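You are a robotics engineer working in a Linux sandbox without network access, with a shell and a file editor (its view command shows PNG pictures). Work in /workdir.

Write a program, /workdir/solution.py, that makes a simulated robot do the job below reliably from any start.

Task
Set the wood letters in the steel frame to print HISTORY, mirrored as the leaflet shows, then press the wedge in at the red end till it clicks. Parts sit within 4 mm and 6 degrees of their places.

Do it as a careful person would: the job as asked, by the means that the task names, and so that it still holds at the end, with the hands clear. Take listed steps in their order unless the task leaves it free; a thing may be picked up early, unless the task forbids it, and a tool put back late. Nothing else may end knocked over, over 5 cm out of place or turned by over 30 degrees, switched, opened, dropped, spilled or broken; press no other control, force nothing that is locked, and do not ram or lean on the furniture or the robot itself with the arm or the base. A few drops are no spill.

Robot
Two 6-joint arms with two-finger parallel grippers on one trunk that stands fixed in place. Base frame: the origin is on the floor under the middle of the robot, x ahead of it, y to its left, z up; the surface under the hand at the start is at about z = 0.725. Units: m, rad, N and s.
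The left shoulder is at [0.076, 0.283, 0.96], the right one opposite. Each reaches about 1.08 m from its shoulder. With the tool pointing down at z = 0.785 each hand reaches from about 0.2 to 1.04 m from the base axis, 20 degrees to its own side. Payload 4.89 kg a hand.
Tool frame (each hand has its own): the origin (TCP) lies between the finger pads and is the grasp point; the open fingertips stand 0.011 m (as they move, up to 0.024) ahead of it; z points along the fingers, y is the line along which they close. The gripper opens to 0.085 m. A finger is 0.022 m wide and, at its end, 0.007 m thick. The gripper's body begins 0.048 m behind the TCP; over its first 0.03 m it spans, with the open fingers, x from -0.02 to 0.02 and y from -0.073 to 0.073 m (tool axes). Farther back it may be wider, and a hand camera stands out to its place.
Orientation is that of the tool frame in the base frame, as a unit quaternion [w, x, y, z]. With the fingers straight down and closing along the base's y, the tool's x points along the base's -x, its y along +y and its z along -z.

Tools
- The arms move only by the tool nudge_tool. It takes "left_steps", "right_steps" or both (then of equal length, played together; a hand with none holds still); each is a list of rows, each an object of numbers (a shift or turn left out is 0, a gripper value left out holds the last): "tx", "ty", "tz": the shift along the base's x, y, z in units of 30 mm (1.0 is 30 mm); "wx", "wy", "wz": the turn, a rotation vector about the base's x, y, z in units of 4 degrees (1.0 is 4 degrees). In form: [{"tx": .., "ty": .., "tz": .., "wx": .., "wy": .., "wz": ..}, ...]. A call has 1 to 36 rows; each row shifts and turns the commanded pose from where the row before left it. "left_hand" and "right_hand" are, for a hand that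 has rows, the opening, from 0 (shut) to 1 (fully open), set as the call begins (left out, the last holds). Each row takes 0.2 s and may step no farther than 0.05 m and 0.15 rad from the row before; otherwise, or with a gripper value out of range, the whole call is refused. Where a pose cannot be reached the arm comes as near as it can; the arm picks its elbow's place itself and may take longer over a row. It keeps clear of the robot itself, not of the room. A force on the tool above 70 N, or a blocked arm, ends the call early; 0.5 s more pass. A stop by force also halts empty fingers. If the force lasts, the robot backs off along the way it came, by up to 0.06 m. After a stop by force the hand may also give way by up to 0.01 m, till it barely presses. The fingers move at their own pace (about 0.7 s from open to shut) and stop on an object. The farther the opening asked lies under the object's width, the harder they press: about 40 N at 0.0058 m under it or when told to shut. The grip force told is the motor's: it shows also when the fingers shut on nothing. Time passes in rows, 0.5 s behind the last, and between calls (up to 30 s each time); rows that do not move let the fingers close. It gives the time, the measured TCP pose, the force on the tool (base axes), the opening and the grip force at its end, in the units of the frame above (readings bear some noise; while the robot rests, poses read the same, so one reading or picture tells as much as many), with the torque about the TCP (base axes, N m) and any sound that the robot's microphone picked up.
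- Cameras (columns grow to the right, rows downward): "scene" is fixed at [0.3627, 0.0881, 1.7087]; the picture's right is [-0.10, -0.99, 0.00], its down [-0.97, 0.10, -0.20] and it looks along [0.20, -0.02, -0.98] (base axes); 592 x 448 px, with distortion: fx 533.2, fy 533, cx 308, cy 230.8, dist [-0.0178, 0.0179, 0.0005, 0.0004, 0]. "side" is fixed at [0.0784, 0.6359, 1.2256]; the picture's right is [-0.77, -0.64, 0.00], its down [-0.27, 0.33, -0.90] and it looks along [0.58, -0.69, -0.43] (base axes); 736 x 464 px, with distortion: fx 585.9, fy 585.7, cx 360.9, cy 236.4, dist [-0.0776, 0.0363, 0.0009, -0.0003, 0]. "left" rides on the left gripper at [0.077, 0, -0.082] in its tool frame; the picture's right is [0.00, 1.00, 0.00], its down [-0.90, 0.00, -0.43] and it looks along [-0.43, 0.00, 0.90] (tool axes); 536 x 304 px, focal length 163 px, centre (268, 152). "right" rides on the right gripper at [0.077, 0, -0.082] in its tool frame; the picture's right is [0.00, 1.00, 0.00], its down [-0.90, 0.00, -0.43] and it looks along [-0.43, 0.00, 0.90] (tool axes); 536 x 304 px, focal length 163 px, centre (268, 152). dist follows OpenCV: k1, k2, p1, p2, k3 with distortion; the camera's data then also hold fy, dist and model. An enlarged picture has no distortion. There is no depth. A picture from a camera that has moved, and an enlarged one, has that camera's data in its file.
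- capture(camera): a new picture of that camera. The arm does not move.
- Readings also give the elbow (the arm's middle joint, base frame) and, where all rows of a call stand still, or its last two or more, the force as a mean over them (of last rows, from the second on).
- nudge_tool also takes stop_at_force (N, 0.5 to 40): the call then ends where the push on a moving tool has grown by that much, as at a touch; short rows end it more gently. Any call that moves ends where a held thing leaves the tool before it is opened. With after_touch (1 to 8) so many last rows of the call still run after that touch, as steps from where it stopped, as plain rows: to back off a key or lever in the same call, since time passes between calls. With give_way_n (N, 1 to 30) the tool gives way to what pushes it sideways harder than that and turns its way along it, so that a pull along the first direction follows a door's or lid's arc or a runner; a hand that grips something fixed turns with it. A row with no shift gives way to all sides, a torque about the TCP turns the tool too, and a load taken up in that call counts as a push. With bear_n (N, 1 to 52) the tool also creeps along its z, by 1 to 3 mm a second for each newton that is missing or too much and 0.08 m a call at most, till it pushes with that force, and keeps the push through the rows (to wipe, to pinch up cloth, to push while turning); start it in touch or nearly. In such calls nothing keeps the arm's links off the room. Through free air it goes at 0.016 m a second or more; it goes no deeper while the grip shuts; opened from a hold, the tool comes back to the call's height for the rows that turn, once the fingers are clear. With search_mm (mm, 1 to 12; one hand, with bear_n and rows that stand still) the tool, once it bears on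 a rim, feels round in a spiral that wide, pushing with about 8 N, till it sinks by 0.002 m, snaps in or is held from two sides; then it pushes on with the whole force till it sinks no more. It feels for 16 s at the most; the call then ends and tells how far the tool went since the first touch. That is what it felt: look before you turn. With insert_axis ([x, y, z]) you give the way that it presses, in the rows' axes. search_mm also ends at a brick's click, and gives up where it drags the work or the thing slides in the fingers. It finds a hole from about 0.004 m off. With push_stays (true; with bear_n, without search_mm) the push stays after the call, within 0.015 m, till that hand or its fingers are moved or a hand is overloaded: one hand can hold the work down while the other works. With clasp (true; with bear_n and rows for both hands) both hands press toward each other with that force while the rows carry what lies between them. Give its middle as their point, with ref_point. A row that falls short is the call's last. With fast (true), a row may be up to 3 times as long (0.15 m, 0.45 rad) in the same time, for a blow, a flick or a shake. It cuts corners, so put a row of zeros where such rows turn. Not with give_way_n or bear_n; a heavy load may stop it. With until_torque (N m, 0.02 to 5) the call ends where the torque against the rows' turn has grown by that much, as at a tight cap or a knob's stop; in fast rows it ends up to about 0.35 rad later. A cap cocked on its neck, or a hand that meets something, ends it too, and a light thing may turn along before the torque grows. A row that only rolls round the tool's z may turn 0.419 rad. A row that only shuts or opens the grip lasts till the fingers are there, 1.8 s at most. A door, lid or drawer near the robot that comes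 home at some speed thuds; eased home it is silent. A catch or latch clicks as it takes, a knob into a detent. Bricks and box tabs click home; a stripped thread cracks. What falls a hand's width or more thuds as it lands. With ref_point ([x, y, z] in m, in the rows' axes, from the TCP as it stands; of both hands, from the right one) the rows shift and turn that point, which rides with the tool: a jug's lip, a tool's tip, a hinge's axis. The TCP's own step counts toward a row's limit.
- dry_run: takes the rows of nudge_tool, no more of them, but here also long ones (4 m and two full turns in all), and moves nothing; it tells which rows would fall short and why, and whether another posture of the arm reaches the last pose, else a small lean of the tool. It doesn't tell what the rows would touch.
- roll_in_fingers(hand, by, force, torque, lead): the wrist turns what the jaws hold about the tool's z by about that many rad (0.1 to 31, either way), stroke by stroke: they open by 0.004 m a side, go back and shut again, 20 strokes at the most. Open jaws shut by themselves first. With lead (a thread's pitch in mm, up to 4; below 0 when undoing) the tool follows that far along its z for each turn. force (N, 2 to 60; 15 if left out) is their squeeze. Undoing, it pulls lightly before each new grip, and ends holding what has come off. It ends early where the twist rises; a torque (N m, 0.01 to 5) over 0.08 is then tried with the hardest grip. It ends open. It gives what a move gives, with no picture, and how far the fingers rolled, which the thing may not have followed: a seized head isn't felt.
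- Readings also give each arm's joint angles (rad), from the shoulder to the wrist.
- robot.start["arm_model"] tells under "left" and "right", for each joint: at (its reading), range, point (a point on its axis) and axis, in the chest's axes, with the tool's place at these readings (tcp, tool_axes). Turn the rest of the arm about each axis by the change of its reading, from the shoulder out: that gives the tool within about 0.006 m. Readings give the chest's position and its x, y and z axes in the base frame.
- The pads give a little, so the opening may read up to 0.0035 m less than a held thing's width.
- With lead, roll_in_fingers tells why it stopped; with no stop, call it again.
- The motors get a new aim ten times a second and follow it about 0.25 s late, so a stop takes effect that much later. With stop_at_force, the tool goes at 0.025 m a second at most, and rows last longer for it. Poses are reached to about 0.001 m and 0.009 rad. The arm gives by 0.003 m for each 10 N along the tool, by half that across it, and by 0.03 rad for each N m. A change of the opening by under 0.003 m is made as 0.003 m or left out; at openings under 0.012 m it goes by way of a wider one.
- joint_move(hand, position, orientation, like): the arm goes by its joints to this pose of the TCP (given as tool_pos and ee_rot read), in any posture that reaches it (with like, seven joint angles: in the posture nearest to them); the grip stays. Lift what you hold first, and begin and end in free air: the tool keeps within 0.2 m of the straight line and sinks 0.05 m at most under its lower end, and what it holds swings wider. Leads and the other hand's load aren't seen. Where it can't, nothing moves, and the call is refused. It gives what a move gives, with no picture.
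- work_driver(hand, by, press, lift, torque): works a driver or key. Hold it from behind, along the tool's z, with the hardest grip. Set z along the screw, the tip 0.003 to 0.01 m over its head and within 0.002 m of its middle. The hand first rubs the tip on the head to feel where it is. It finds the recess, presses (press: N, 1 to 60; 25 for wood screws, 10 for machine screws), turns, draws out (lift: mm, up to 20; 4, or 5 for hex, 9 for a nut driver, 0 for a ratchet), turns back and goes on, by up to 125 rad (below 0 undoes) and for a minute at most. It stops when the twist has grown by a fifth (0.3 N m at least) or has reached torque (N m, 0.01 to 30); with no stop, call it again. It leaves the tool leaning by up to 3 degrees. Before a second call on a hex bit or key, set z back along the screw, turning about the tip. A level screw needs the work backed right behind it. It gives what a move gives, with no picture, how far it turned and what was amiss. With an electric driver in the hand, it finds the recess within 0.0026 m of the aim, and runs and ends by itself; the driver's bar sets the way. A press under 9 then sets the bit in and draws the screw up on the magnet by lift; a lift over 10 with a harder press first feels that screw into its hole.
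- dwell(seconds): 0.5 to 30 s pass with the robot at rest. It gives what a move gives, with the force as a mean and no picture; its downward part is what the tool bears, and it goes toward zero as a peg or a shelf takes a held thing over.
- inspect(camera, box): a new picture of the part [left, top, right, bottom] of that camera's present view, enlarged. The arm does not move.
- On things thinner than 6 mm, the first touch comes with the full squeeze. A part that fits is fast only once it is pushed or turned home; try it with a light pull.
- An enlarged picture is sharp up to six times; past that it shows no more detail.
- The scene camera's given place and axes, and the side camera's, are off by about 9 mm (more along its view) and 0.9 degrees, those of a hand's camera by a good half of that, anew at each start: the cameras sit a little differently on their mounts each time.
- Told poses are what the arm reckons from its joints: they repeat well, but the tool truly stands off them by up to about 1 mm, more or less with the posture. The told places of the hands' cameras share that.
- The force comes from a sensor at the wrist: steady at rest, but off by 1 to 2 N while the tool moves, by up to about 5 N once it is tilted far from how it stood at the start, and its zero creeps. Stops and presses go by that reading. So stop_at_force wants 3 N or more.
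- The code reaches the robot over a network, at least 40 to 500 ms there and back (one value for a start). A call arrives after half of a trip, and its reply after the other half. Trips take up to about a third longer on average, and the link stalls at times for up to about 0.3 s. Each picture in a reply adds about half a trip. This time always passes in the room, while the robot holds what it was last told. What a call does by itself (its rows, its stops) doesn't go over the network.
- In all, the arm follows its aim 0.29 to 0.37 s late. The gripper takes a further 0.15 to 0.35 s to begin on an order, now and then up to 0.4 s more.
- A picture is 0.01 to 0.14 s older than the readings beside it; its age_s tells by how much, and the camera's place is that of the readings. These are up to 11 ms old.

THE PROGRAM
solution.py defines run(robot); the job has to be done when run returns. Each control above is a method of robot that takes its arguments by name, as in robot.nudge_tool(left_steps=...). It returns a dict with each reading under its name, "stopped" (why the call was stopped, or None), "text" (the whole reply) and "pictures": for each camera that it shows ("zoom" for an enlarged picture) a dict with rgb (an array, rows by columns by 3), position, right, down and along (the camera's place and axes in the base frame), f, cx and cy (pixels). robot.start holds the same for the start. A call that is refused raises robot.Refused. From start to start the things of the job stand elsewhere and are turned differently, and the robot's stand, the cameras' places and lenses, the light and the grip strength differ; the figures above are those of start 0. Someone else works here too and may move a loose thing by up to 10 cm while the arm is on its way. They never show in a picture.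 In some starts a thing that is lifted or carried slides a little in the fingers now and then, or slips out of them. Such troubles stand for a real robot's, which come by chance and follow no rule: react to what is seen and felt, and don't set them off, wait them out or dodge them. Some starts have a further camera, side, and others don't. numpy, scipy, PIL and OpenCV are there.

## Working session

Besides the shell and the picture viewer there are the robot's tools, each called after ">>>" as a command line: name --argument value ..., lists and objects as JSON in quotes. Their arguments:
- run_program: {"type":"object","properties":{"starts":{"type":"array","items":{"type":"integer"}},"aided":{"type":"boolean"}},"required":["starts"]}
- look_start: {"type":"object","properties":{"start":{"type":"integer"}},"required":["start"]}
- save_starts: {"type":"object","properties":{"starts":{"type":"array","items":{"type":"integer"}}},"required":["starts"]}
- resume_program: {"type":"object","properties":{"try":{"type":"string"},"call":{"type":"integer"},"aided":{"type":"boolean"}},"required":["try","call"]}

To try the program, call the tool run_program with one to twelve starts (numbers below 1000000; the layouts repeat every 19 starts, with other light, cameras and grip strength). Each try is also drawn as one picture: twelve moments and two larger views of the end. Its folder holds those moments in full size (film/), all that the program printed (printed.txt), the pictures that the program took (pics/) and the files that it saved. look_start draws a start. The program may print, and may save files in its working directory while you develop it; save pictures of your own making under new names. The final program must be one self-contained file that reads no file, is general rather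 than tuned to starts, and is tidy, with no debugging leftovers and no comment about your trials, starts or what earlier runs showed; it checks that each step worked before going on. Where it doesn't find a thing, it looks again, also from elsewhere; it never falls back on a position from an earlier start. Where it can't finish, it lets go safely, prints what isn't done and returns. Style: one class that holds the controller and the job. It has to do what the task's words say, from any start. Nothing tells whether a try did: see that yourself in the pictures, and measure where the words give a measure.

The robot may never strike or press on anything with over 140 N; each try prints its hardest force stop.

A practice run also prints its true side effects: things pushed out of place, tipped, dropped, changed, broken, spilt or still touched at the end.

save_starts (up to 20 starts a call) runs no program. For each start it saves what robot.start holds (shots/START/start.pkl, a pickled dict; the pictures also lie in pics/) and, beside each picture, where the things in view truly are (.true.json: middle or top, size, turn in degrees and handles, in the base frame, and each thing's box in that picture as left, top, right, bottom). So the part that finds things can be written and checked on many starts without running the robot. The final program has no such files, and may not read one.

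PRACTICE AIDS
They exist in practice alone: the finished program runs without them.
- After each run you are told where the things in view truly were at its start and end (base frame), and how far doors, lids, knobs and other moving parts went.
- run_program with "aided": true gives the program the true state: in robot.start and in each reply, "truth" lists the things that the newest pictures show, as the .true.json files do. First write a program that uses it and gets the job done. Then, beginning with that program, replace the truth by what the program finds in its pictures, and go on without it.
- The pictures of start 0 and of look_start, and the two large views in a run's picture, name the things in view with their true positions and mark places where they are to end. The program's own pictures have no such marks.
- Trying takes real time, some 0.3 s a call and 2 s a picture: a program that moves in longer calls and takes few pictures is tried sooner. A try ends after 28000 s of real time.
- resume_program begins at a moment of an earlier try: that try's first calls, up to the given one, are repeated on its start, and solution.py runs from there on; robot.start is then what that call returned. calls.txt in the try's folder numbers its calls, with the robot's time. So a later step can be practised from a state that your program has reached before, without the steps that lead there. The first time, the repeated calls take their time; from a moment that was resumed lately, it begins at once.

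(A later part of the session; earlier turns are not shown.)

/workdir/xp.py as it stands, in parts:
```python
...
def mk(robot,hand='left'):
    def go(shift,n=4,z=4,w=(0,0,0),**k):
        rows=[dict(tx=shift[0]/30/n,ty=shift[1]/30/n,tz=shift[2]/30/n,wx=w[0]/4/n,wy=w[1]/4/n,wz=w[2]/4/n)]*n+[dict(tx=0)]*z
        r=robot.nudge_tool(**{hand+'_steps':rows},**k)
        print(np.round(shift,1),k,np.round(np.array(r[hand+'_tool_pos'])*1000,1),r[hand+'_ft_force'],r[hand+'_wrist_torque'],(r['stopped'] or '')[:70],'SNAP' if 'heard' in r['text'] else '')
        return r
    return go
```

```bash
cd /workdir && awk '/^PICK S/{c++} c>=1' runs/029_start113/log.txt | awk '/^PICK O/{exit} 1' | cut -c1-175 | head -150
```

```text
PICK S right merit 4.0 opening 54 width 40 
  #111 t=259 r x11 {'right_hand': 0.635} -> [600.7, -250.8, 815.5] F[-1.2, 0.9, -1.0] w53.5 
    fit S v[43] 0.85 [ 599.5 -249.7  740. ] yaw 85.9 up [0.011 0.02  1.   ]
    fit S v[9, 10, 43] 0.83 [ 599.6 -250.2  740.6] yaw 85.5 up [0.004 0.013 1.   ]
  #113 t=263 r x12 {'stop_at_force': 8} -> [599.8, -250.8, 764.9] F[-0.8, 0.0, -0.4] w53.5 
  #114 t=265 r x1 {'right_hand': 0.0} -> [599.7, -250.8, 765.0] F[-0.8, 0.2, -0.6] w40.1 
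  #115 t=266 r x4 {} -> [599.2, -250.8, 815.1] F[-1.0, 0.5, -1.5] w40.1 
  #116 t=269 r x11 {} -> [610.5, 12.1, 814.8] F[-0.3, -0.4, -0.1] w0.0 stopped in row 10 (right hand): the held thing left the tool; the commanded pose is now th
Trying again: S slipped out of the fingers.
  #117 t=273 r x14 {} -> [400.4, -480.2, 950.6] F[-0.2, 0.7, -0.6] w0.0 
  #118 t=276 l x14 {'left_hand': 1.0} -> [609.7, 11.4, 820.9] F[0.2, 0.7, 0.0] w85.2 
    search(0.3s) S v[44] 0.29 [602.5  -1.4 746.5] yaw 3.1 up [-0.124  0.057  0.991]
IDENTIFY ['S'] [610.  12. 741.]
  #120 t=281 l x15 {'left_hand': 1.0} -> [610.3, 11.2, 821.7] F[0.0, 0.4, -0.4] w85.2 
  #122 t=285 l x15 {'left_hand': 1.0} -> [610.1, 11.0, 821.8] F[0.2, 0.3, -0.3] w85.2 
  #124 t=289 l x15 {'left_hand': 1.0} -> [610.5, 11.4, 821.8] F[0.3, 0.4, -0.2] w85.2 
    search(2.2s) S v[45, 46, 47] 0.18 [600.4  41.1 766.9] yaw 71.9 up [-0.089 -0.012  0.996]
    search(2.9s) S v[45, 46, 47] 0.37 [601.7  21.4 766.9] yaw 92.3 up [-0.15   0.003 -0.989]
    search(6.5s) S v[45, 46, 47] 0.20 [599.5  39.1 767. ] yaw 68.2 up [-0.209 -0.02   0.978]
    search(12.3s) S v[45, 46, 47] 0.40 [621.1  47.6 778.9] yaw 93.9 up [-0.111  0.945 -0.308]
    search(7.3s) S v[45, 46, 47] 0.18 [617.6  -6.1 732.3] yaw 15.8 up [0.056 0.618 0.784]
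    search(12.9s) S v[45, 46, 47] 0.41 [602.   20.8 769.5] yaw -172.5 up [-0.557  0.812 -0.174]
  #126 t=324 l x18 {'left_hand': 1.0} -> [638.8, 179.4, 1010.5] F[-0.1, 0.4, -0.6] w85.2 
  #128 t=327 l x10 {} -> [398.8, 478.8, 949.9] F[1.0, 0.0, -0.8] w85.2 
  #129 t=330 r x10 {'right_hand': 1.0} -> [641.0, -180.9, 1009.8] F[-0.9, -0.6, -1.1] w85.2 
  #131 t=335 r x6 {'right_hand': 1.0} -> [606.8, -55.0, 820.8] F[-1.1, -0.2, -0.7] w85.2 
    search(0.4s) S v[50] 0.78 [609.2 -52.7 739.8] yaw 33.5 up [-0.007  0.014  1.   ]
PICK S right merit 3.9 opening 54 width 40 
  #133 t=337 r x2 {'right_hand': 0.635} -> [609.5, -54.4, 815.0] F[-0.5, 0.5, -0.3] w54.5 
    fit S v[51] 0.81 [608.8 -52.6 740.2] yaw 33.4 up [-0.004  0.013  1.   ]
    fit S v[50, 51] 0.78 [608.6 -52.7 740.6] yaw 33.7 up [-0.006  0.02   1.   ]
  #135 t=341 r x12 {'stop_at_force': 8} -> [608.4, -53.1, 764.7] F[-0.9, 0.6, -0.3] w54.5 
  #136 t=343 r x1 {'right_hand': 0.0} -> [608.3, -53.1, 764.7] F[-0.8, 0.2, -0.1] w40.1 
  #137 t=344 r x4 {} -> [607.9, -53.6, 815.4] F[-0.7, 0.0, -1.0] w40.1 
  #138 t=346 r x4 {} -> [612.7, 52.1, 815.2] F[-0.2, 1.0, -0.5] w40.1 
    search(0.1s) S v[52] 0.75 [614.4  52.1 790.2] yaw 1.9 up [-0.027 -0.002  1.   ]
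    grip change [-0.7 -0.   1.2] [ 0.   1.6 -0. ]
    fit frame v[52] 0.62 [516.   49.  732.5] yaw 1.8 up [-0.002 -0.002  1.   ]
    fit I v[52] 0.77 [580.7  51.4 743.3] yaw 1.4 up [-0.073  0.004  0.997]
    search(0.0s) I v[52] 0.77 [580.7  51.4 743.3] yaw 1.4 up [-0.073  0.004  0.997]
    seat I True [ 0.2  0.4 -3.3] [ 0.4  4.1 -0.4]
  #140 t=348 r x3 {} -> [554.3, 50.2, 803.8] F[0.0, 1.0, -0.9] w40.1 
  #141 t=350 r x8 {'stop_at_force': 12} -> [554.3, 50.0, 772.8] F[-0.3, 0.4, -0.5] w40.1 
  #142 t=352 r x4 {'stop_at_force': 8} -> [557.4, 50.1, 772.7] F[-0.8, 0.5, -1.0] w40.1 
  #143 t=353 r x1 {'right_hand': 0.553} -> [557.5, 50.1, 772.7] F[-0.4, 0.0, -0.8] w46.8 
  #144 t=355 r x3 {} -> [557.5, 50.2, 814.5] F[-0.2, 0.3, -0.6] w46.8 
    fit S v[53] 0.75 [559.7  50.1 743.2] yaw 2.5 up [-0.018  0.017  1.   ]
    search(0.0s) S v[53] 0.75 [559.7  50.1 743.2] yaw 2.5 up [-0.018  0.017  1.   ]
    seat S True [ 1.  -0.2 -3.4] [1.1 0.9 0.7]
PICK T left merit 3.8 opening 54 width 40 
  #146 t=359 r x15 {} -> [399.9, -479.4, 949.2] F[-1.0, 0.3, -0.9] w46.8 
  #147 t=362 l x12 {'left_hand': 0.635} -> [678.2, 144.1, 816.5] F[0.2, 0.8, -0.5] w54.5 
    fit T v[54] 0.86 [677.7 145.3 735.5] yaw 68.0 up [-0.008 -0.003  1.   ]
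    fit T v[22, 54] 0.83 [677.4 144.7 736.5] yaw 68.1 up [-0.014  0.003  1.   ]
  #149 t=366 l x12 {'stop_at_force': 8} -> [677.8, 144.1, 760.5] F[0.5, 0.4, -0.6] w54.5 
  #150 t=368 l x1 {'left_hand': 0.0} -> [677.8, 144.1, 760.5] F[0.2, 0.0, -0.4] w40.1 
  #151 t=370 l x4 {} -> [677.2, 144.2, 815.5] F[0.6, 0.2, -1.2] w40.1 
  #152 t=372 l x9 {} -> [587.9, 50.4, 815.6] F[0.7, 0.4, -0.6] w40.1 
    search(0.2s) T v[55] 0.83 [590.1  50.3 790.5] yaw 2.1 up [-0.023 -0.002  1.   ]
    grip change [-2.3 -0.1  1.3] [ 0.   1.1 -0. ]
    fit frame v[55] 0.70 [516.   48.7 732.5] yaw 1.9 up [-0.002 -0.002  1.   ]
    fit S v[55] 0.84 [560.   50.  744.2] yaw 2.9 up [-0.05   0.012  0.999]
    search(0.0s) S v[55] 0.84 [560.   50.  744.1] yaw 2.9 up [-0.05   0.012  0.999]
    seat S True [ 1.3 -0.3 -2.5] [0.8 2.8 0.9]
  #154 t=374 l x3 {} -> [530.1, 49.0, 804.2] F[0.7, 0.1, -0.7] w40.1 
  #155 t=376 l x8 {'stop_at_force': 12} -> [529.9, 49.3, 772.8] F[0.7, 0.1, -0.5] w40.1 
  #156 t=378 l x3 {'stop_at_force': 8} -> [532.6, 49.0, 772.7] F[0.3, 0.0, -0.6] w40.1 
  #157 t=379 l x1 {'left_hand': 0.553} -> [532.5, 49.0, 772.7] F[0.7, -0.2, 0.0] w46.8 
  #158 t=381 l x3 {} -> [532.5, 49.4, 815.4] F[0.8, 0.1, -0.8] w46.8 
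    fit T v[56] 0.84 [535.3  49.2 744.9] yaw 1.7 up [-0.036 -0.002  0.999]
    search(0.0s) T v[56] 0.84 [535.3  49.2 744.9] yaw 1.7 up [-0.036 -0.002  0.999]
    seat T True [ 1.2 -0.2 -1.8] [ 0.   1.9 -0.2]
```

```bash
cd /workdir && sed -n 412,436p runs/029_start94/log.txt | cut -c1-260; grep -n "^ *27[56]\b" runs/029_start94/calls.txt | cut -c1-400; echo; awk '/^PICK O/{c++} c>=1' runs/029_start113/log.txt | grep -v -E "^ +#" | cut -c1-150 | head -130
```

```text
  #264 t=544 r x3 {} -> [412.5, 44.8, 814.6] F[-0.3, 0.3, -0.1] w46.7 
    fit wedge v[83] 0.67 [418.4  46.1 747.2] yaw 1.7 up [0.002 0.003 1.   ]
    search(0.0s) wedge v[83] 0.65 [418.   46.1 748.1] yaw 1.8 up [0.002 0.003 1.   ]
    seat wedge True [0.2 0.4 1.1] [-0.  -0.  -0.3]
  #266 t=548 r x14 {} -> [399.3, -480.0, 949.5] F[-0.1, 0.5, 0.0] w46.7 
  #267 t=551 l x12 {'left_hand': 0.0} -> [418.3, 45.5, 815.1] F[0.9, 0.7, 0.5] w0.0 
    fit frame v[84] 0.74 [515.5  48.6 732.1] yaw 2.1 up [0.002 0.003 1.   ]
  #269 t=554 l x14 {'stop_at_force': 4} -> [419.3, 44.5, 781.1] F[0.5, 0.2, 1.8] w0.0 stopped in row 14 (left hand): the force on the tool changed by as much as was asked; the 
  #270 t=556 l x8 {'bear_n': 5} -> [419.4, 44.5, 781.0] F[-0.4, 0.6, 5.2] w0.0 
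  #271 t=557 l x2 {'bear_n': 5} -> [418.4, 45.0, 781.2] F[0.4, 0.6, 5.1] w0.0 
  #272 t=560 l x8 {'bear_n': 12} -> [418.5, 44.9, 778.5] F[-1.0, -0.2, 11.3] w0.0 
  #273 t=562 l x8 {'bear_n': 20} -> [418.1, 44.2, 777.8] F[-0.6, 1.0, 18.3] w0.0 
  #274 t=564 l x8 {'bear_n': 28} -> [418.4, 44.0, 777.4] F[-2.2, 2.9, 28.5] w0.0 
  #275 t=566 l x8 {'bear_n': 36} -> [418.1, 44.6, 776.3] F[-0.6, 2.3, 34.6] w0.0 
     TEXT heard: snap
  #276 t=568 l x13 {} -> [418.2, 44.6, 779.8] F[0.4, 1.8, 9.3] w0.0 stopped in row 3 (left hand): the force on the tool passed its limit at 70 N (the readings
     TEXT stops so far: 1, the hardest at 70 N
  #277 t=568 l x2 {} -> [417.7, 44.8, 811.8] F[0.8, -0.2, 0.0] w0.0 
     TEXT stops so far: 1, the hardest at 70 N
  #278 t=570 l x6 {'left_hand': 1.0} -> [582.5, 51.8, 825.8] F[0.2, 0.2, 0.4] w85.2 
     TEXT stops so far: 1, the hardest at 70 N
    fit frame v[85] 0.74 [515.5  48.6 732.1] yaw 2.1 up [0.002 0.003 1.   ]
    fit H v[85] 0.81 [606.9  51.2 745.4] yaw 2.0 up [-0.     0.004  1.   ]
    search(0.0s) H v[85] 0.81 [606.9  51.2 745.4] yaw 2.0 up [-0.     0.004  1.   ]
    seat H True [ 0.1 -0.6 -1.2] [ 0.   0.1 -0. ]
275:275 566.3 s nudge_tool
276:276 567.5 s nudge_tool

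PICK O left merit 4.1 opening 54 width 40 
    fit O v[57] 0.87 [601.1 246.1 742.2] yaw 0.2 up [ 0.002 -0.     1.   ]
    fit O v[23, 57] 0.81 [601.  246.2 741.9] yaw 0.2 up [0.002 0.003 1.   ]
    search(0.1s) O v[58] 0.81 [563.1  49.9 790.7] yaw 1.9 up [-0.014 -0.006  1.   ]
    grip change [-0.1 -0.1  0.7] [ 0.  1. -0.]
    fit frame v[58] 0.70 [516.   48.8 732.5] yaw 2.0 up [-0.002 -0.002  1.   ]
    fit T v[58] 0.83 [535.   49.3 744.8] yaw 1.2 up [-0.039 -0.004  0.999]
    search(0.0s) T v[58] 0.83 [535.   49.3 744.8] yaw 1.2 up [-0.039 -0.004  0.999]
    seat T True [ 0.9 -0.3 -1.9] [-0.1  2.1 -0.8]
    fit O v[59] 0.84 [504.8  48.9 745.6] yaw 2.2 up [-0.003  0.001  1.   ]
    search(0.0s) O v[59] 0.84 [504.8  48.9 745.6] yaw 2.2 up [-0.003  0.001  1.   ]
    seat O True [ 0.5  0.4 -1.2] [0.2 0.  0.2]
PICK R left merit 4.2 opening 54 width 40 
    fit R v[60] 0.88 [518.6 246.6 741.8] yaw 90.2 up [-0.001 -0.     1.   ]
    fit R v[16, 17, 60] 0.88 [518.6 247.1 742.6] yaw 90.1 up [0.006 0.004 1.   ]
    search(0.1s) R v[61] 0.84 [468.7  45.9 789.6] yaw 2.1 up [ 0.018 -0.004  1.   ]
    grip change [-1.1 -0.1  1.1] [ 0.   0.8 -0. ]
    fit frame v[61] 0.76 [516.   49.  732.5] yaw 2.2 up [-0.002 -0.002  1.   ]
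    fit O v[61] 0.85 [504.   48.9 745.8] yaw 2.2 up [-0.008  0.     1.   ]
    search(0.0s) O v[61] 0.85 [504.   48.9 745.8] yaw 2.2 up [-0.008  0.     1.   ]
    seat O True [-0.4  0.4 -1. ] [ 0.2  0.3 -0. ]
    fit R v[62] 0.81 [472.7  47.9 745.3] yaw 2.1 up [0.012 0.004 1.   ]
    search(0.0s) R v[62] 0.81 [472.7  47.9 745.3] yaw 2.1 up [0.012 0.004 1.   ]
    seat R True [ 0.4  0.6 -1.5] [ 0.4 -0.8 -0.1]
PICK Y right merit 4.0 opening 54 width 40 
    fit Y v[63] 0.82 [ 602.2 -182.2  740.4] yaw 179.9 up [0.014 0.001 1.   ]
    fit Y v[26, 63] 0.83 [ 602.4 -182.3  740.1] yaw 179.9 up [0.015 0.001 1.   ]
    search(0.1s) Y v[64] 0.76 [441.5  45.3 790.8] yaw 2.2 up [0.013 0.002 1.   ]
    grip change [0.  0.  0.2] [ 0.   0.8 -0. ]
    fit frame v[64] 0.56 [516.   48.9 732.5] yaw 2.1 up [-0.002 -0.002  1.   ]
    fit R v[64] 0.74 [472.4  47.9 743.5] yaw 1.9 up [0.021 0.003 1.   ]
    search(0.0s) R v[64] 0.74 [472.3  47.9 743.5] yaw 2.0 up [0.018 0.001 1.   ]
    seat R True [ 0.   0.6 -3.3] [ 0.2 -1.2 -0.1]
    fit Y v[65] 0.70 [442.8  45.8 744.1] yaw 1.2 up [ 0.001 -0.011  1.   ]
    search(0.0s) Y v[65] 0.70 [442.8  45.8 744.1] yaw 1.2 up [ 0.001 -0.011  1.   ]
    seat Y True [-1.6 -0.4 -2.8] [-0.5 -0.2 -0.9]
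    fit frame v[66] 0.65 [516.   48.9 732.5] yaw 2.1 up [-0.002 -0.002  1.   ]
    fit H v[66] 0.80 [606.9  52.2 746.2] yaw 2.1 up [-0.011  0.     1.   ]
    search(0.1s) H v[66] 0.80 [606.9  52.2 746.2] yaw 2.1 up [-0.011  0.     1.   ]
    seat H True [-0.3 -0.1 -0.3] [ 0.1  0.5 -0.1]
    fit I v[66] 0.74 [581.8  52.4 747.1] yaw 2.3 up [-0.006  0.02   1.   ]
    search(0.1s) I v[66] 0.74 [581.9  52.4 747.1] yaw 2.3 up [-0.005  0.02   1.   ]
    seat I True [-0.   1.   0.5] [1.3 0.2 0.2]
    fit S v[66] 0.78 [560.6  50.1 745.6] yaw 2.5 up [-0.025  0.02   0.999]
    search(0.0s) S v[66] 0.78 [560.6  50.1 745.6] yaw 2.5 up [-0.025  0.02   0.999]
    seat S True [-0.3 -0.5 -1. ] [1.3 1.3 0.4]
    fit frame v[67] 0.73 [516.   48.8 732.5] yaw 2.1 up [-0.002 -0.002  1.   ]
    fit T v[67] 0.80 [536.4  48.9 745.6] yaw 2.0 up [-0.012  0.006  1.   ]
    search(0.1s) T v[67] 0.80 [536.4  48.9 745.6] yaw 2.0 up [-0.012  0.006  1.   ]
    seat T True [ 0.6 -0.7 -1.1] [ 0.5  0.6 -0.2]
    fit O v[67] 0.83 [506.1  49.4 747.1] yaw 2.3 up [-0.001  0.024  1.   ]
    search(0.1s) O v[67] 0.83 [506.1  49.4 747.1] yaw 2.3 up [-0.001  0.024  1.   ]
    seat O True [0.  1.  0.4] [ 1.5 -0.1  0.2]
    fit R v[67] 0.80 [474.1  47.3 745.8] yaw 2.3 up [0.004 0.005 1.   ]
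    search(0.0s) R v[67] 0.80 [474.1  47.3 745.8] yaw 2.3 up [0.004 0.005 1.   ]
    seat R True [-0.1  0.1 -1. ] [ 0.4 -0.3  0.2]
    fit frame v[68] 0.73 [515.5  49.2 732.5] yaw 2.3 up [-0.002 -0.002  1.   ]
    fit Y v[68] 0.83 [443.5  46.9 746.7] yaw 1.1 up [-0.007  0.016  1.   ]
    search(0.1s) Y v[68] 0.83 [443.5  46.8 746.7] yaw 1.0 up [-0.007  0.015  1.   ]
    seat Y True [-1.3  0.5 -0.2] [ 1.   0.2 -1.2]
PICK wedge right merit 3.5 opening 54 width 40 [ 520. -240.  741.] yaw 0.0 up [1. 0. 0.]
    fit wedge v[70] 0.70 [ 477.2 -305.3  734.9] yaw -143.9 up [ 1.    -0.008 -0.013]
    fit wedge v[30, 31, 32, 70] 0.67 [ 477.  -305.5  734.8] yaw -145.4 up [ 1.    -0.008 -0.012]
IDENTIFY ['wedge'] [ 520. -240.  741.]
    search(2.0s) wedge v[71, 72, 73] 0.40 [ 520.2 -240.5  739.7] yaw -0.2 up [-0.017  0.012  1.   ]
    search(3.7s) wedge v[71, 72, 73] 0.73 [ 520.2 -240.1  740.7] yaw -171.8 up [ 1.     0.002 -0.012]
    fit frame v[74] 0.60 [515.5  48.7 732.5] yaw 2.1 up [-0.002 -0.002  1.   ]
    fit H v[74] 0.81 [607.1  51.9 746. ] yaw 2.1 up [-0.006  0.003  1.   ]
    search(0.0s) H v[74] 0.81 [607.1  51.9 746. ] yaw 2.1 up [-0.006  0.003  1.   ]
    seat H True [ 0.3 -0.2 -0.5] [ 0.3  0.2 -0. ]
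    fit I v[74] 0.68 [582.1  51.9 746.7] yaw 2.2 up [0.    0.015 1.   ]
    search(0.0s) I v[74] 0.68 [582.1  51.9 746.6] yaw 2.2 up [-0.     0.014  1.   ]
    seat I True [0.  0.8 0.1] [ 1.  -0.1  0.1]
    fit S v[74] 0.79 [560.7  49.8 745.7] yaw 2.5 up [-0.02   0.018  1.   ]
    search(0.0s) S v[74] 0.79 [560.7  49.8 745.7] yaw 2.5 up [-0.02   0.018  1.   ]
    seat S True [-0.4 -0.5 -1. ] [1.2 1.1 0.4]
    fit frame v[75] 0.74 [515.5  49.  732.5] yaw 2.1 up [-0.002 -0.002  1.   ]
    fit T v[75] 0.81 [536.   49.1 745.7] yaw 2.0 up [-0.012  0.007  1.   ]
    search(0.0s) T v[75] 0.81 [536.   49.1 745.7] yaw 2.0 up [-0.012  0.007  1.   ]
    seat T True [ 0.1 -0.7 -1. ] [ 0.5  0.5 -0.1]
    fit O v[75] 0.80 [505.8  49.6 747. ] yaw 2.5 up [0.    0.024 1.   ]
    search(0.0s) O v[75] 0.80 [505.8  49.6 747. ] yaw 2.5 up [0.    0.023 1.   ]
    seat O True [0.  0.9 0.2] [ 1.5 -0.1  0.4]
    fit R v[75] 0.77 [473.7  47.5 745.7] yaw 2.4 up [0.003 0.005 1.   ]
    search(0.0s) R v[75] 0.77 [473.7  47.5 745.7] yaw 2.4 up [0.003 0.005 1.   ]
    seat R True [-0.1 -0.  -1.2] [ 0.4 -0.3  0.2]
    fit frame v[76] 0.74 [515.8  49.1 732.5] yaw 2.3 up [-0.002 -0.002  1.   ]
    fit Y v[76] 0.84 [443.8  46.8 746.6] yaw 1.0 up [-0.003  0.017  1.   ]
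    search(0.0s) Y v[76] 0.84 [443.8  46.8 746.6] yaw 1.0 up [-0.003  0.017  1.   ]
    seat Y True [-1.4  0.5 -0.3] [ 1.1  0.1 -1.2]
PICK wedge right merit 2.9 opening 54 width 40 [ 600.  -240.   741.2] yaw 60.0 up [0. 0. 1.]
    fit wedge v[78] 0.78 [ 520.5 -240.3  740.9] yaw 177.8 up [ 1.    -0.001 -0.013]
    fit wedge v[71, 72, 73, 78] 0.74 [ 520.2 -240.2  741. ] yaw -175.2 up [ 1.     0.001 -0.013]
IDENTIFY ['wedge'] [ 599. -239.  741.]
    search(1.7s) wedge v[79, 80, 81] 0.71 [ 599.3 -239.8  741.3] yaw 59.9 up [-0.016 -0.002  1.   ]
    search(3.7s) wedge v[79, 80, 81] 0.49 [ 599.6 -239.4  746.6] yaw 60.0 up [-0.081 -0.008 -0.997]
    fit frame v[82] 0.63 [515.9  48.7 732.5] yaw 2.1 up [-0.002 -0.002  1.   ]
    fit H v[82] 0.81 [607.3  52.  746.1] yaw 2.1 up [-0.008  0.002  1.   ]
    search(0.0s) H v[82] 0.81 [607.3  52.  746.1] yaw 2.1 up [-0.008  0.002  1.   ]
    seat H True [ 0.1 -0.1 -0.4] [0.3 0.3 0. ]
    fit I v[82] 0.74 [582.1  51.9 746.5] yaw 2.1 up [-0.01   0.016  1.   ]
    search(0.1s) I v[82] 0.74 [582.1  51.9 746.5] yaw 2.1 up [-0.01   0.015  1.   ]
    seat I True [-0.1  0.7 -0.1] [1.  0.5 0. ]
    fit S v[82] 0.78 [560.9  49.6 745.3] yaw 2.4 up [-0.023  0.016  1.   ]
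    search(0.0s) S v[82] 0.78 [560.9  49.6 745.3] yaw 2.4 up [-0.023  0.016  1.   ]
    seat S True [-0.3 -0.7 -1.4] [1.1 1.2 0.3]
    fit frame v[83] 0.74 [515.9  48.8 732.5] yaw 2.1 up [-0.002 -0.002  1.   ]
    fit T v[83] 0.83 [536.4  48.8 745.6] yaw 2.0 up [-0.019  0.003  1.   ]
    search(0.1s) T v[83] 0.83 [536.4  48.8 745.6] yaw 2.0 up [-0.019  0.003  1.   ]
    seat T True [ 0.3 -0.8 -1.1] [ 0.3  1.  -0.1]
    fit O v[83] 0.82 [506.2  49.5 747.2] yaw 2.4 up [0.    0.024 1.   ]
    search(0.1s) O v[83] 0.82 [506.2  49.5 747.2] yaw 2.4 up [0.    0.024 1.   ]
    seat O True [0.1 1.  0.4] [ 1.5 -0.1  0.3]
    fit R v[83] 0.79 [474.2  47.3 745.7] yaw 2.4 up [0.003 0.004 1.   ]
    search(0.0s) R v[83] 0.79 [474.1  47.3 745.7] yaw 2.4 up [0.003 0.004 1.   ]
    seat R True [-0.2 -0.  -1.1] [ 0.3 -0.3  0.3]
    fit frame v[84] 0.75 [515.5  49.1 732.5] yaw 2.3 up [-0.002 -0.002  1.   ]
    fit Y v[84] 0.83 [443.4  46.7 746.5] yaw 1.0 up [-0.013  0.016  1.   ]
    search(0.1s) Y v[84] 0.83 [443.4  46.7 746.5] yaw 1.0 up [-0.013  0.016  1.   ]
    seat Y True [-1.6  0.4 -0.4] [ 1.1  0.6 -1.3]
PICK wedge right merit 4.0 opening 54 width 40 
    fit wedge v[85] 0.77 [ 599.2 -239.5  740.9] yaw 60.6 up [-0.018  0.022  1.   ]
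    fit wedge v[79, 80, 81, 85] 0.74 [ 599.3 -239.7  741.3] yaw 59.9 up [-0.017 -0.001  1.   ]
    search(0.1s) wedge v[86] 0.61 [473.5  47.9 791.3] yaw 2.2 up [-0.009 -0.002  1.   ]
    grip change [-0.4 -0.3  0.1] [-0.   0.2  0. ]
    fit frame v[86] 0.66 [515.5  48.2 732.5] yaw 2.0 up [-0.002 -0.002  1.   ]
    fit Y v[86] 0.67 [442.3  46.2 742.5] yaw 1.6 up [-0.126  0.041  0.991]
    search(0.0s) Y v[86] 0.68 [442.3  46.2 742.4] yaw 1.6 up [-0.125  0.04   0.991]
    seat Y False [-2.7  0.5 -4.5] [ 2.5  7.1 -0.5]
Trying again: the frame or the letters in it are not where they were.
```

```bash
cd /workdir && cat xp.py; for d in runs/02[789]_*; do echo $d; grep -B2 -A3 "heard: snap" $d/log.txt | grep "#" | cut -c1-110; done; ls runs/029_start94 runs/029_start94/film
```

```text
import numpy as np
def mk(robot,hand='left'):
    def go(shift,n=4,z=4,w=(0,0,0),**k):
        rows=[dict(tx=shift[0]/30/n,ty=shift[1]/30/n,tz=shift[2]/30/n,wx=w[0]/4/n,wy=w[1]/4/n,wz=w[2]/4/n)]*n+[dict(tx=0)]*z
        r=robot.nudge_tool(**{hand+'_steps':rows},**k)
        print(np.round(shift,1),k,np.round(np.array(r[hand+'_tool_pos'])*1000,1),r[hand+'_ft_force'],r[hand+'_wrist_torque'],(r['stopped'] or '')[:70],'SNAP' if 'heard' in r['text'] else '')
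        return r
    return go
runs/027_start25
  #204 t=504 l x8 {'bear_n': 20} -> [432.8, 15.5, 778.7] F[-1.2, 1.9, 18.3] w0.0 
  #205 t=506 l x8 {'bear_n': 28} -> [432.2, 15.6, 776.7] F[-2.9, 3.9, 28.5] w0.0 
  #206 t=510 l x13 {} -> [431.0, 16.0, 795.6] F[0.1, -0.3, 0.1] w0.0 
  #207 t=511 l x2 {} -> [433.5, 15.9, 815.3] F[0.1, 0.0, 0.2] w0.0 
  #208 t=513 l x5 {'left_hand': 1.0} -> [586.1, 76.3, 824.9] F[-0.4, -0.4, 0.2] w85.2 
runs/027_start28
  #201 t=385 l x8 {'bear_n': 20} -> [552.1, 88.6, 779.2] F[-3.1, 0.3, 20.6] w0.0 
  #202 t=388 l x8 {'bear_n': 28} -> [552.4, 89.9, 779.3] F[-4.8, 3.9, 30.9] w0.0 
  #203 t=392 l x13 {} -> [550.2, 89.3, 795.8] F[0.4, 0.8, -0.8] w0.0 
  #204 t=393 l x2 {} -> [552.2, 88.7, 815.3] F[-0.2, -0.2, -1.2] w0.0 
  #205 t=396 l x12 {} -> [399.2, 479.8, 949.3] F[0.4, -0.5, -1.2] w0.0 
runs/027_start29
  #221 t=474 l x8 {'bear_n': 28} -> [552.0, 88.2, 780.3] F[-4.1, -0.1, 26.8] w0.0 
  #222 t=476 l x8 {'bear_n': 36} -> [551.8, 88.6, 779.2] F[-3.9, -0.5, 35.5] w0.0 
  #223 t=480 l x13 {} -> [550.1, 90.6, 793.3] F[0.0, 0.0, 0.3] w0.0 
  #224 t=481 l x2 {} -> [551.9, 88.5, 815.4] F[-0.2, 0.5, -0.1] w0.0 
  #225 t=484 l x12 {} -> [398.6, 479.3, 949.6] F[0.2, -0.2, -0.1] w0.0 
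runs/027_start31
  #186 t=371 l x8 {'bear_n': 12} -> [547.8, 86.8, 780.5] F[0.1, 0.2, 12.6] w0.0 
  #187 t=373 l x8 {'bear_n': 20} -> [547.8, 86.6, 779.5] F[-3.3, -0.9, 20.2] w0.0 
  #188 t=377 l x13 {} -> [546.8, 87.8, 801.4] F[0.4, 0.3, 0.5] w0.0 
  #189 t=378 l x2 {} -> [547.3, 86.4, 815.1] F[0.1, 0.6, 0.4] w0.0 
  #190 t=381 l x12 {} -> [399.2, 479.7, 949.4] F[0.3, 0.4, 0.6] w0.0 
runs/028_start33
  #185 t=365 l x8 {'bear_n': 28} -> [602.6, 39.6, 780.3] F[-2.7, 0.2, 27.8] w0.0 
  #186 t=367 l x8 {'bear_n': 36} -> [602.4, 39.9, 779.7] F[-3.5, -0.8, 36.4] w0.0 
  #187 t=371 l x13 {} -> [599.6, 41.1, 792.5] F[0.1, 0.1, -0.6] w0.0 
  #188 t=372 l x2 {} -> [603.3, 38.7, 815.0] F[-0.5, 0.0, 0.0] w0.0 
  #189 t=376 l x13 {} -> [400.2, 479.5, 949.5] F[-0.2, -0.4, -0.6] w0.0 
runs/028_start34
  #184 t=335 r x8 {'bear_n': 28} -> [477.7, -72.9, 776.7] F[-2.4, -2.6, 29.1] w0.0 
  #185 t=337 r x8 {'bear_n': 36} -> [477.5, -73.0, 776.0] F[-4.4, -3.0, 36.4] w0.0 
  #186 t=341 r x13 {} -> [475.2, -73.8, 791.5] F[-0.7, -0.3, -1.0] w0.0 
  #187 t=342 r x2 {} -> [479.2, -73.9, 815.2] F[-1.3, -0.1, -1.1] w0.0 
  #188 t=344 r x5 {'right_hand': 1.0} -> [641.1, -101.7, 825.3] F[-0.4, -0.2, -0.3] w85.1 
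runs/028_start35
  #209 t=426 l x8 {'bear_n': 28} -> [645.6, -3.6, 780.4] F[-5.0, 0.6, 27.1] w0.0 
  #210 t=428 l x8 {'bear_n': 36} -> [645.4, -3.2, 779.8] F[-7.4, 1.3, 35.8] w0.0 
  #211 t=431 l x13 {} -> [645.0, -2.1, 792.7] F[-0.6, -1.2, -0.2] w0.0 
  #212 t=432 l x2 {} -> [645.0, -4.1, 815.1] F[-1.5, -1.1, -0.1] w0.0 
  #213 t=436 l x14 {} -> [399.3, 480.0, 948.9] F[-1.9, -2.0, 0.2] w0.0 
runs/028_start39
  #226 t=440 l x8 {'bear_n': 20} -> [553.1, 139.5, 780.2] F[-2.1, -0.6, 19.9] w0.0 
  #227 t=443 l x8 {'bear_n': 28} -> [552.4, 139.4, 779.3] F[-3.0, -3.0, 26.8] w0.0 
  #228 t=446 l x13 {} -> [551.6, 141.0, 797.7] F[-0.3, -0.3, 0.2] w0.0 
  #229 t=447 l x2 {} -> [551.6, 138.4, 815.3] F[-0.4, -0.2, -0.3] w0.0 
  #230 t=449 l x5 {'left_hand': 1.0} -> [552.4, -27.5, 824.3] F[-0.3, 0.2, 0.4] w85.3 
runs/029_start112
  #207 t=410 l x8 {'bear_n': 20} -> [553.3, 89.3, 780.4] F[-2.1, -0.8, 18.9] w0.0 
  #208 t=412 l x8 {'bear_n': 28} -> [552.8, 88.9, 779.4] F[-3.8, -1.2, 28.1] w0.0 
  #209 t=416 l x13 {} -> [551.4, 90.8, 797.6] F[-1.2, 0.3, -0.4] w0.0 
  #210 t=417 l x2 {} -> [552.9, 89.0, 815.0] F[-1.3, 0.3, 0.6] w0.0 
  #211 t=420 l x12 {} -> [400.3, 480.7, 949.6] F[-0.4, 0.6, 0.0] w0.0 
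runs/029_start113
  #365 t=801 l x8 {'bear_n': 12} -> [417.8, 44.2, 777.7] F[-1.2, 0.2, 10.0] w0.0 
  #366 t=803 l x8 {'bear_n': 20} -> [417.6, 44.4, 776.0] F[-4.3, 3.7, 21.2] w0.0 
  #367 t=806 l x13 {} -> [417.3, 44.8, 798.3] F[0.7, 0.6, -1.3] w0.0 
  #368 t=808 l x1 {} -> [418.7, 44.9, 814.8] F[0.4, 0.3, -1.1] w0.0 
  #369 t=809 l x5 {'left_hand': 1.0} -> [583.8, 51.2, 825.6] F[0.2, 0.5, -0.1] w84.7 
runs/029_start131
  #209 t=485 l x8 {'bear_n': 28} -> [554.0, 90.1, 779.8] F[-5.0, -0.8, 27.8] w0.0 
  #210 t=487 l x8 {'bear_n': 36} -> [553.6, 89.9, 779.0] F[-4.0, -0.9, 34.6] w0.0 
  #211 t=491 l x13 {} -> [551.7, 91.9, 793.5] F[0.3, 0.6, -1.0] w0.0 
  #212 t=492 l x2 {} -> [553.8, 89.8, 815.2] F[-0.2, 0.9, -1.0] w0.0 
  #213 t=496 l x12 {} -> [399.4, 479.6, 949.1] F[-0.4, 0.4, -0.9] w0.0 
runs/029_start94
  #274 t=564 l x8 {'bear_n': 28} -> [418.4, 44.0, 777.4] F[-2.2, 2.9, 28.5] w0.0 
  #275 t=566 l x8 {'bear_n': 36} -> [418.1, 44.6, 776.3] F[-0.6, 2.3, 34.6] w0.0 
  #276 t=568 l x13 {} -> [418.2, 44.6, 779.8] F[0.4, 1.8, 9.3] w0.0 stopped in row 3 (left hand): the force on
  #277 t=568 l x2 {} -> [417.7, 44.8, 811.8] F[0.8, -0.2, 0.0] w0.0 
runs/029_start94:
calls.txt
dev.pkl
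film
film.png
log.txt
pics
printed.txt
solution.py

runs/029_start94/film:
00_0s.png
01_29s.png
02_49s.png
03_82s.png
04_107s.png
05_176s.png
06_207s.png
07_262s.png
08_332s.png
09_412s.png
10_487s.png
11_577s.png
```

```bash
cd /workdir && cat xp.py > solution.py && cat >> solution.py <<'EOF'
def run(robot):
    print(robot.start['text'][:900])
    go=mk(robot)
    r=robot.dwell(seconds=0.5); print('dwell',r['left_tool_pos'],r['left_ft_force'])
    r=go((0,0,30),13,0); print(r['stopped'])
    go((0,0,30),3,0)
EOF
```

```text
(no output)
```

>>> resume_program --try "029_start94" --call 275

```text
start 94: the program ran to its end; ended at 572 s after 3 calls; force stops 0; side effects: none; picture: runs/030_start94/film.png
truly, at the start (base frame, m): steel type frame middle [0.507, 0.049, 0.738], turned 2.0 degrees; wood letter h middle [0.564, 0.174, 0.743], turned -4.0 degrees; wood letter i middle [0.518, -0.18, 0.743], turned -90.0 degrees; wood letter s middle [0.6, -0.25, 0.743], turned -95.0 degrees; wood letter t middle [0.677, 0.145, 0.737], turned 68.0 degrees; wood letter o middle [0.6, 0.246, 0.743], turned 0.0 degrees; wood letter r middle [0.518, 0.247, 0.743], turned 90.0 degrees; wood letter y middle [0.602, -0.182, 0.743], turned 180.0 degrees; red locking wedge middle [0.477, -0.305, 0.735], turned -105.0 degrees; in tray middle [0.57, -0.462, 0.747], turned -90.0 degrees; pocket diary middle [0.72, 0.374, 0.733], turned -81.0 degrees; wood type board middle [0.56, 0.0, 0.728], turned -90.0 degrees; disc player play key middle [0.881, 0.235, 0.765], slid to -0.0 (shut 0.0, open 0.002); stack of papers middle [0.866, -0.436, 0.973], turned -90.0 degrees; blue folder middle [0.865, -0.439, 0.986], turned -89.0 degrees; black folder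 middle [0.867, -0.434, 0.96], turned -90.0 degrees
truly, at the end (base frame, m): steel type frame middle [0.507, 0.049, 0.738], turned 2.0 degrees; wood letter h middle [0.606, 0.051, 0.747], turned 2.0 degrees; wood letter i middle [0.581, 0.051, 0.747], turned -178.0 degrees; wood letter s middle [0.56, 0.05, 0.747], turned -178.0 degrees; wood letter t middle [0.535, 0.049, 0.747], turned 2.0 degrees; wood letter o middle [0.505, 0.048, 0.747], turned 2.0 degrees; wood letter r middle [0.473, 0.047, 0.747], turned 2.0 degrees; wood letter y middle [0.443, 0.046, 0.747], turned 1.0 degrees; red locking wedge middle [0.418, 0.046, 0.745], turned -178.0 degrees; wood type board middle [0.56, 0.0, 0.728], turned -90.0 degrees; in tray middle [0.57, -0.462, 0.747], turned -90.0 degrees; wood type leaflet middle [0.845, -0.079, 0.858], turned -92.0 degrees
truly, parts that move: disc player play key slides from 0 (shut) to 2 (open) mm: -0 at the start, -0 to -0 on the way, -0 at the end; disc player lid turns from 0 (shut) to 75 (open) degrees: -0 at the start, -0 to -0 on the way, -0 at the end
time: 566.3
left_tool_pos: [0.418, 0.0447, 0.7762]
left_ee_rot: [0.005, 0.695, 0.719, 0.004]
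left_ft_force: [-0.6, 2.3, 34.6]
left_mean force: [-1.27, 2.78, 34.98]
left_wrist_torque: [0.04, 0.03, 0.02]
left_width: 0.0
left_gripper_force: 41.0
left_joint angles: [0.55, 0.443, 0.0, 2.112, 2.566, 1.576, -0.988]
left_elbow: [0.212, 0.3191, 1.344]
right_tool_pos: [0.3992, -0.4797, 0.9507]
right_ee_rot: [0.001, 0.001, 1.0, -0.002]
right_ft_force: [-0.4, 0.1, -0.1]
right_mean force: [-0.32, 0.19, -0.04]
right_wrist_torque: [-0.02, -0.04, 0.0]
right_width: 0.0467
right_gripper_force: 0.1
right_joint angles: [-0.572, -0.325, 0.0, 2.346, 2.025, 1.573, -0.571]
right_elbow: [-0.0499, -0.3409, 1.363]
left joints allow a turn about the tool's z of: [1.92, -4.014]
chest position: [-0.0005, -0.0, 0.96]
chest axes: [[1.0, 0.0, 0.0005], [0.0, 1.0, 0.0], [-0.0005, 0.0, 1.0]]
heard: snap
dwell [0.418, 0.0447, 0.7762] [-0.9, 2.4, 35.2]
[ 0  0 30] {} [415.5  45.9 792.5] [0.7, 0.2, 0.2] [-0.02, 0.12, -0.01]  
None
[ 0  0 30] {} [415.7  46.1 822. ] [1.2, -0.2, -0.2] [0.03, 0.17, -0.01]
```

```bash
cd /workdir; cat xp.py > solution.py && cat >> solution.py <<'EOF'
def run(robot):
    go=mk(robot)
    r=go((0,0,30),13,0); print(r['stopped'])
    go((0,0,30),3,0)
EOF
```

```text
(no output)
```

>>> resume_program --try "029_start94" --call 275

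```text
start 94: the program ran to its end; ended at 569 s after 2 calls; force stops 1, the hardest at 70 N; side effects: none; picture: runs/031_start94/film.png
truly, at the start (base frame, m): steel type frame middle [0.507, 0.049, 0.738], turned 2.0 degrees; wood letter h middle [0.564, 0.174, 0.743], turned -4.0 degrees; wood letter i middle [0.518, -0.18, 0.743], turned -90.0 degrees; wood letter s middle [0.6, -0.25, 0.743], turned -95.0 degrees; wood letter t middle [0.677, 0.145, 0.737], turned 68.0 degrees; wood letter o middle [0.6, 0.246, 0.743], turned 0.0 degrees; wood letter r middle [0.518, 0.247, 0.743], turned 90.0 degrees; wood letter y middle [0.602, -0.182, 0.743], turned 180.0 degrees; red locking wedge middle [0.477, -0.305, 0.735], turned -105.0 degrees; in tray middle [0.57, -0.462, 0.747], turned -90.0 degrees; pocket diary middle [0.72, 0.374, 0.733], turned -81.0 degrees; wood type board middle [0.56, 0.0, 0.728], turned -90.0 degrees; disc player play key middle [0.881, 0.235, 0.765], slid to -0.0 (shut 0.0, open 0.002); stack of papers middle [0.866, -0.436, 0.973], turned -90.0 degrees; blue folder middle [0.865, -0.439, 0.986], turned -89.0 degrees; black folder middle [0.867, -0.434, 0.96], turned -90.0 degrees
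truly, at the end (base frame, m): steel type frame middle [0.507, 0.049, 0.738], turned 2.0 degrees; wood letter h middle [0.606, 0.052, 0.747], turned 2.0 degrees; wood letter i middle [0.581, 0.051, 0.747], turned -178.0 degrees; wood letter s middle [0.56, 0.051, 0.747], turned -178.0 degrees; wood letter t middle [0.535, 0.05, 0.747], turned 2.0 degrees; wood letter o middle [0.505, 0.048, 0.747], turned 2.0 degrees; wood letter r middle [0.473, 0.047, 0.747], turned 2.0 degrees; wood letter y middle [0.443, 0.046, 0.747], turned 1.0 degrees; red locking wedge middle [0.418, 0.045, 0.745], turned -178.0 degrees; wood type board middle [0.56, 0.0, 0.728], turned -90.0 degrees; in tray middle [0.57, -0.462, 0.747], turned -90.0 degrees; wood type leaflet middle [0.845, -0.079, 0.858], turned -92.0 degrees
truly, parts that move: disc player play key slides from 0 (shut) to 2 (open) mm: -0 at the start, -0 to -0 on the way, -0 at the end
[ 0  0 30] {} [418.2  44.6 779.6] [-0.5, 1.6, 9.3] [0.08, 0.15, 0.02] stopped in row 3 (left hand): the force on the tool passed its limit a 
stopped in row 3 (left hand): the force on the tool passed its limit at 70 N (the readings are from after the stop); the commanded pose is now the measured one
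[ 0  0 30] {} [417.6  45.2 806.6] [0.9, 0.3, -0.3] [-0.04, 0.13, 0.0]
```

```bash
cd /workdir && cat xp.py > solution.py && cat >> solution.py <<'EOF'
def run(robot):
    go=mk(robot)
    go((0,0,0),1,7,bear_n=3)
    r=go((0,0,30),13,0); print(r['stopped'])
    go((0,0,30),3,0)
EOF
```

```text
(no output)
```

>>> resume_program --try "029_start94" --call 275

```text
start 94: the program ran to its end; ended at 573 s after 3 calls; force stops 0; side effects: none; picture: runs/032_start94/film.png
truly, at the start (base frame, m): steel type frame middle [0.507, 0.049, 0.738], turned 2.0 degrees; wood letter h middle [0.564, 0.174, 0.743], turned -4.0 degrees; wood letter i middle [0.518, -0.18, 0.743], turned -90.0 degrees; wood letter s middle [0.6, -0.25, 0.743], turned -95.0 degrees; wood letter t middle [0.677, 0.145, 0.737], turned 68.0 degrees; wood letter o middle [0.6, 0.246, 0.743], turned 0.0 degrees; wood letter r middle [0.518, 0.247, 0.743], turned 90.0 degrees; wood letter y middle [0.602, -0.182, 0.743], turned 180.0 degrees; red locking wedge middle [0.477, -0.305, 0.735], turned -105.0 degrees; in tray middle [0.57, -0.462, 0.747], turned -90.0 degrees; pocket diary middle [0.72, 0.374, 0.733], turned -81.0 degrees; wood type board middle [0.56, 0.0, 0.728], turned -90.0 degrees; disc player play key middle [0.881, 0.235, 0.765], slid to -0.0 (shut 0.0, open 0.002); stack of papers middle [0.866, -0.436, 0.973], turned -90.0 degrees; blue folder middle [0.865, -0.439, 0.986], turned -89.0 degrees; black folder middle [0.867, -0.434, 0.96], turned -90.0 degrees
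truly, at the end (base frame, m): steel type frame middle [0.507, 0.049, 0.738], turned 2.0 degrees; wood letter h middle [0.606, 0.051, 0.747], turned 2.0 degrees; wood letter i middle [0.581, 0.051, 0.747], turned -178.0 degrees; wood letter s middle [0.56, 0.05, 0.747], turned -178.0 degrees; wood letter t middle [0.535, 0.049, 0.747], turned 2.0 degrees; wood letter o middle [0.505, 0.048, 0.747], turned 2.0 degrees; wood letter r middle [0.473, 0.047, 0.747], turned 2.0 degrees; wood letter y middle [0.443, 0.046, 0.747], turned 1.0 degrees; red locking wedge middle [0.418, 0.046, 0.745], turned -178.0 degrees; wood type board middle [0.56, 0.0, 0.728], turned -90.0 degrees; in tray middle [0.57, -0.462, 0.747], turned -90.0 degrees; wood type leaflet middle [0.845, -0.079, 0.858], turned -92.0 degrees
truly, parts that move: disc player play key slides from 0 (shut) to 2 (open) mm: -0 at the start, -0 to -0 on the way, -0 at the end
[0 0 0] {'bear_n': 3} [417.2  45.1 780. ] [3.4, 0.3, 5.1] [-0.04, -0.01, 0.04]  
[ 0  0 30] {} [415.4  45.9 808.7] [0.6, 0.4, -0.1] [-0.04, 0.08, -0.02]  
None
[ 0  0 30] {} [415.2  45.9 838.4] [1.1, 0.4, -0.5] [-0.04, 0.15, 0.0]
```

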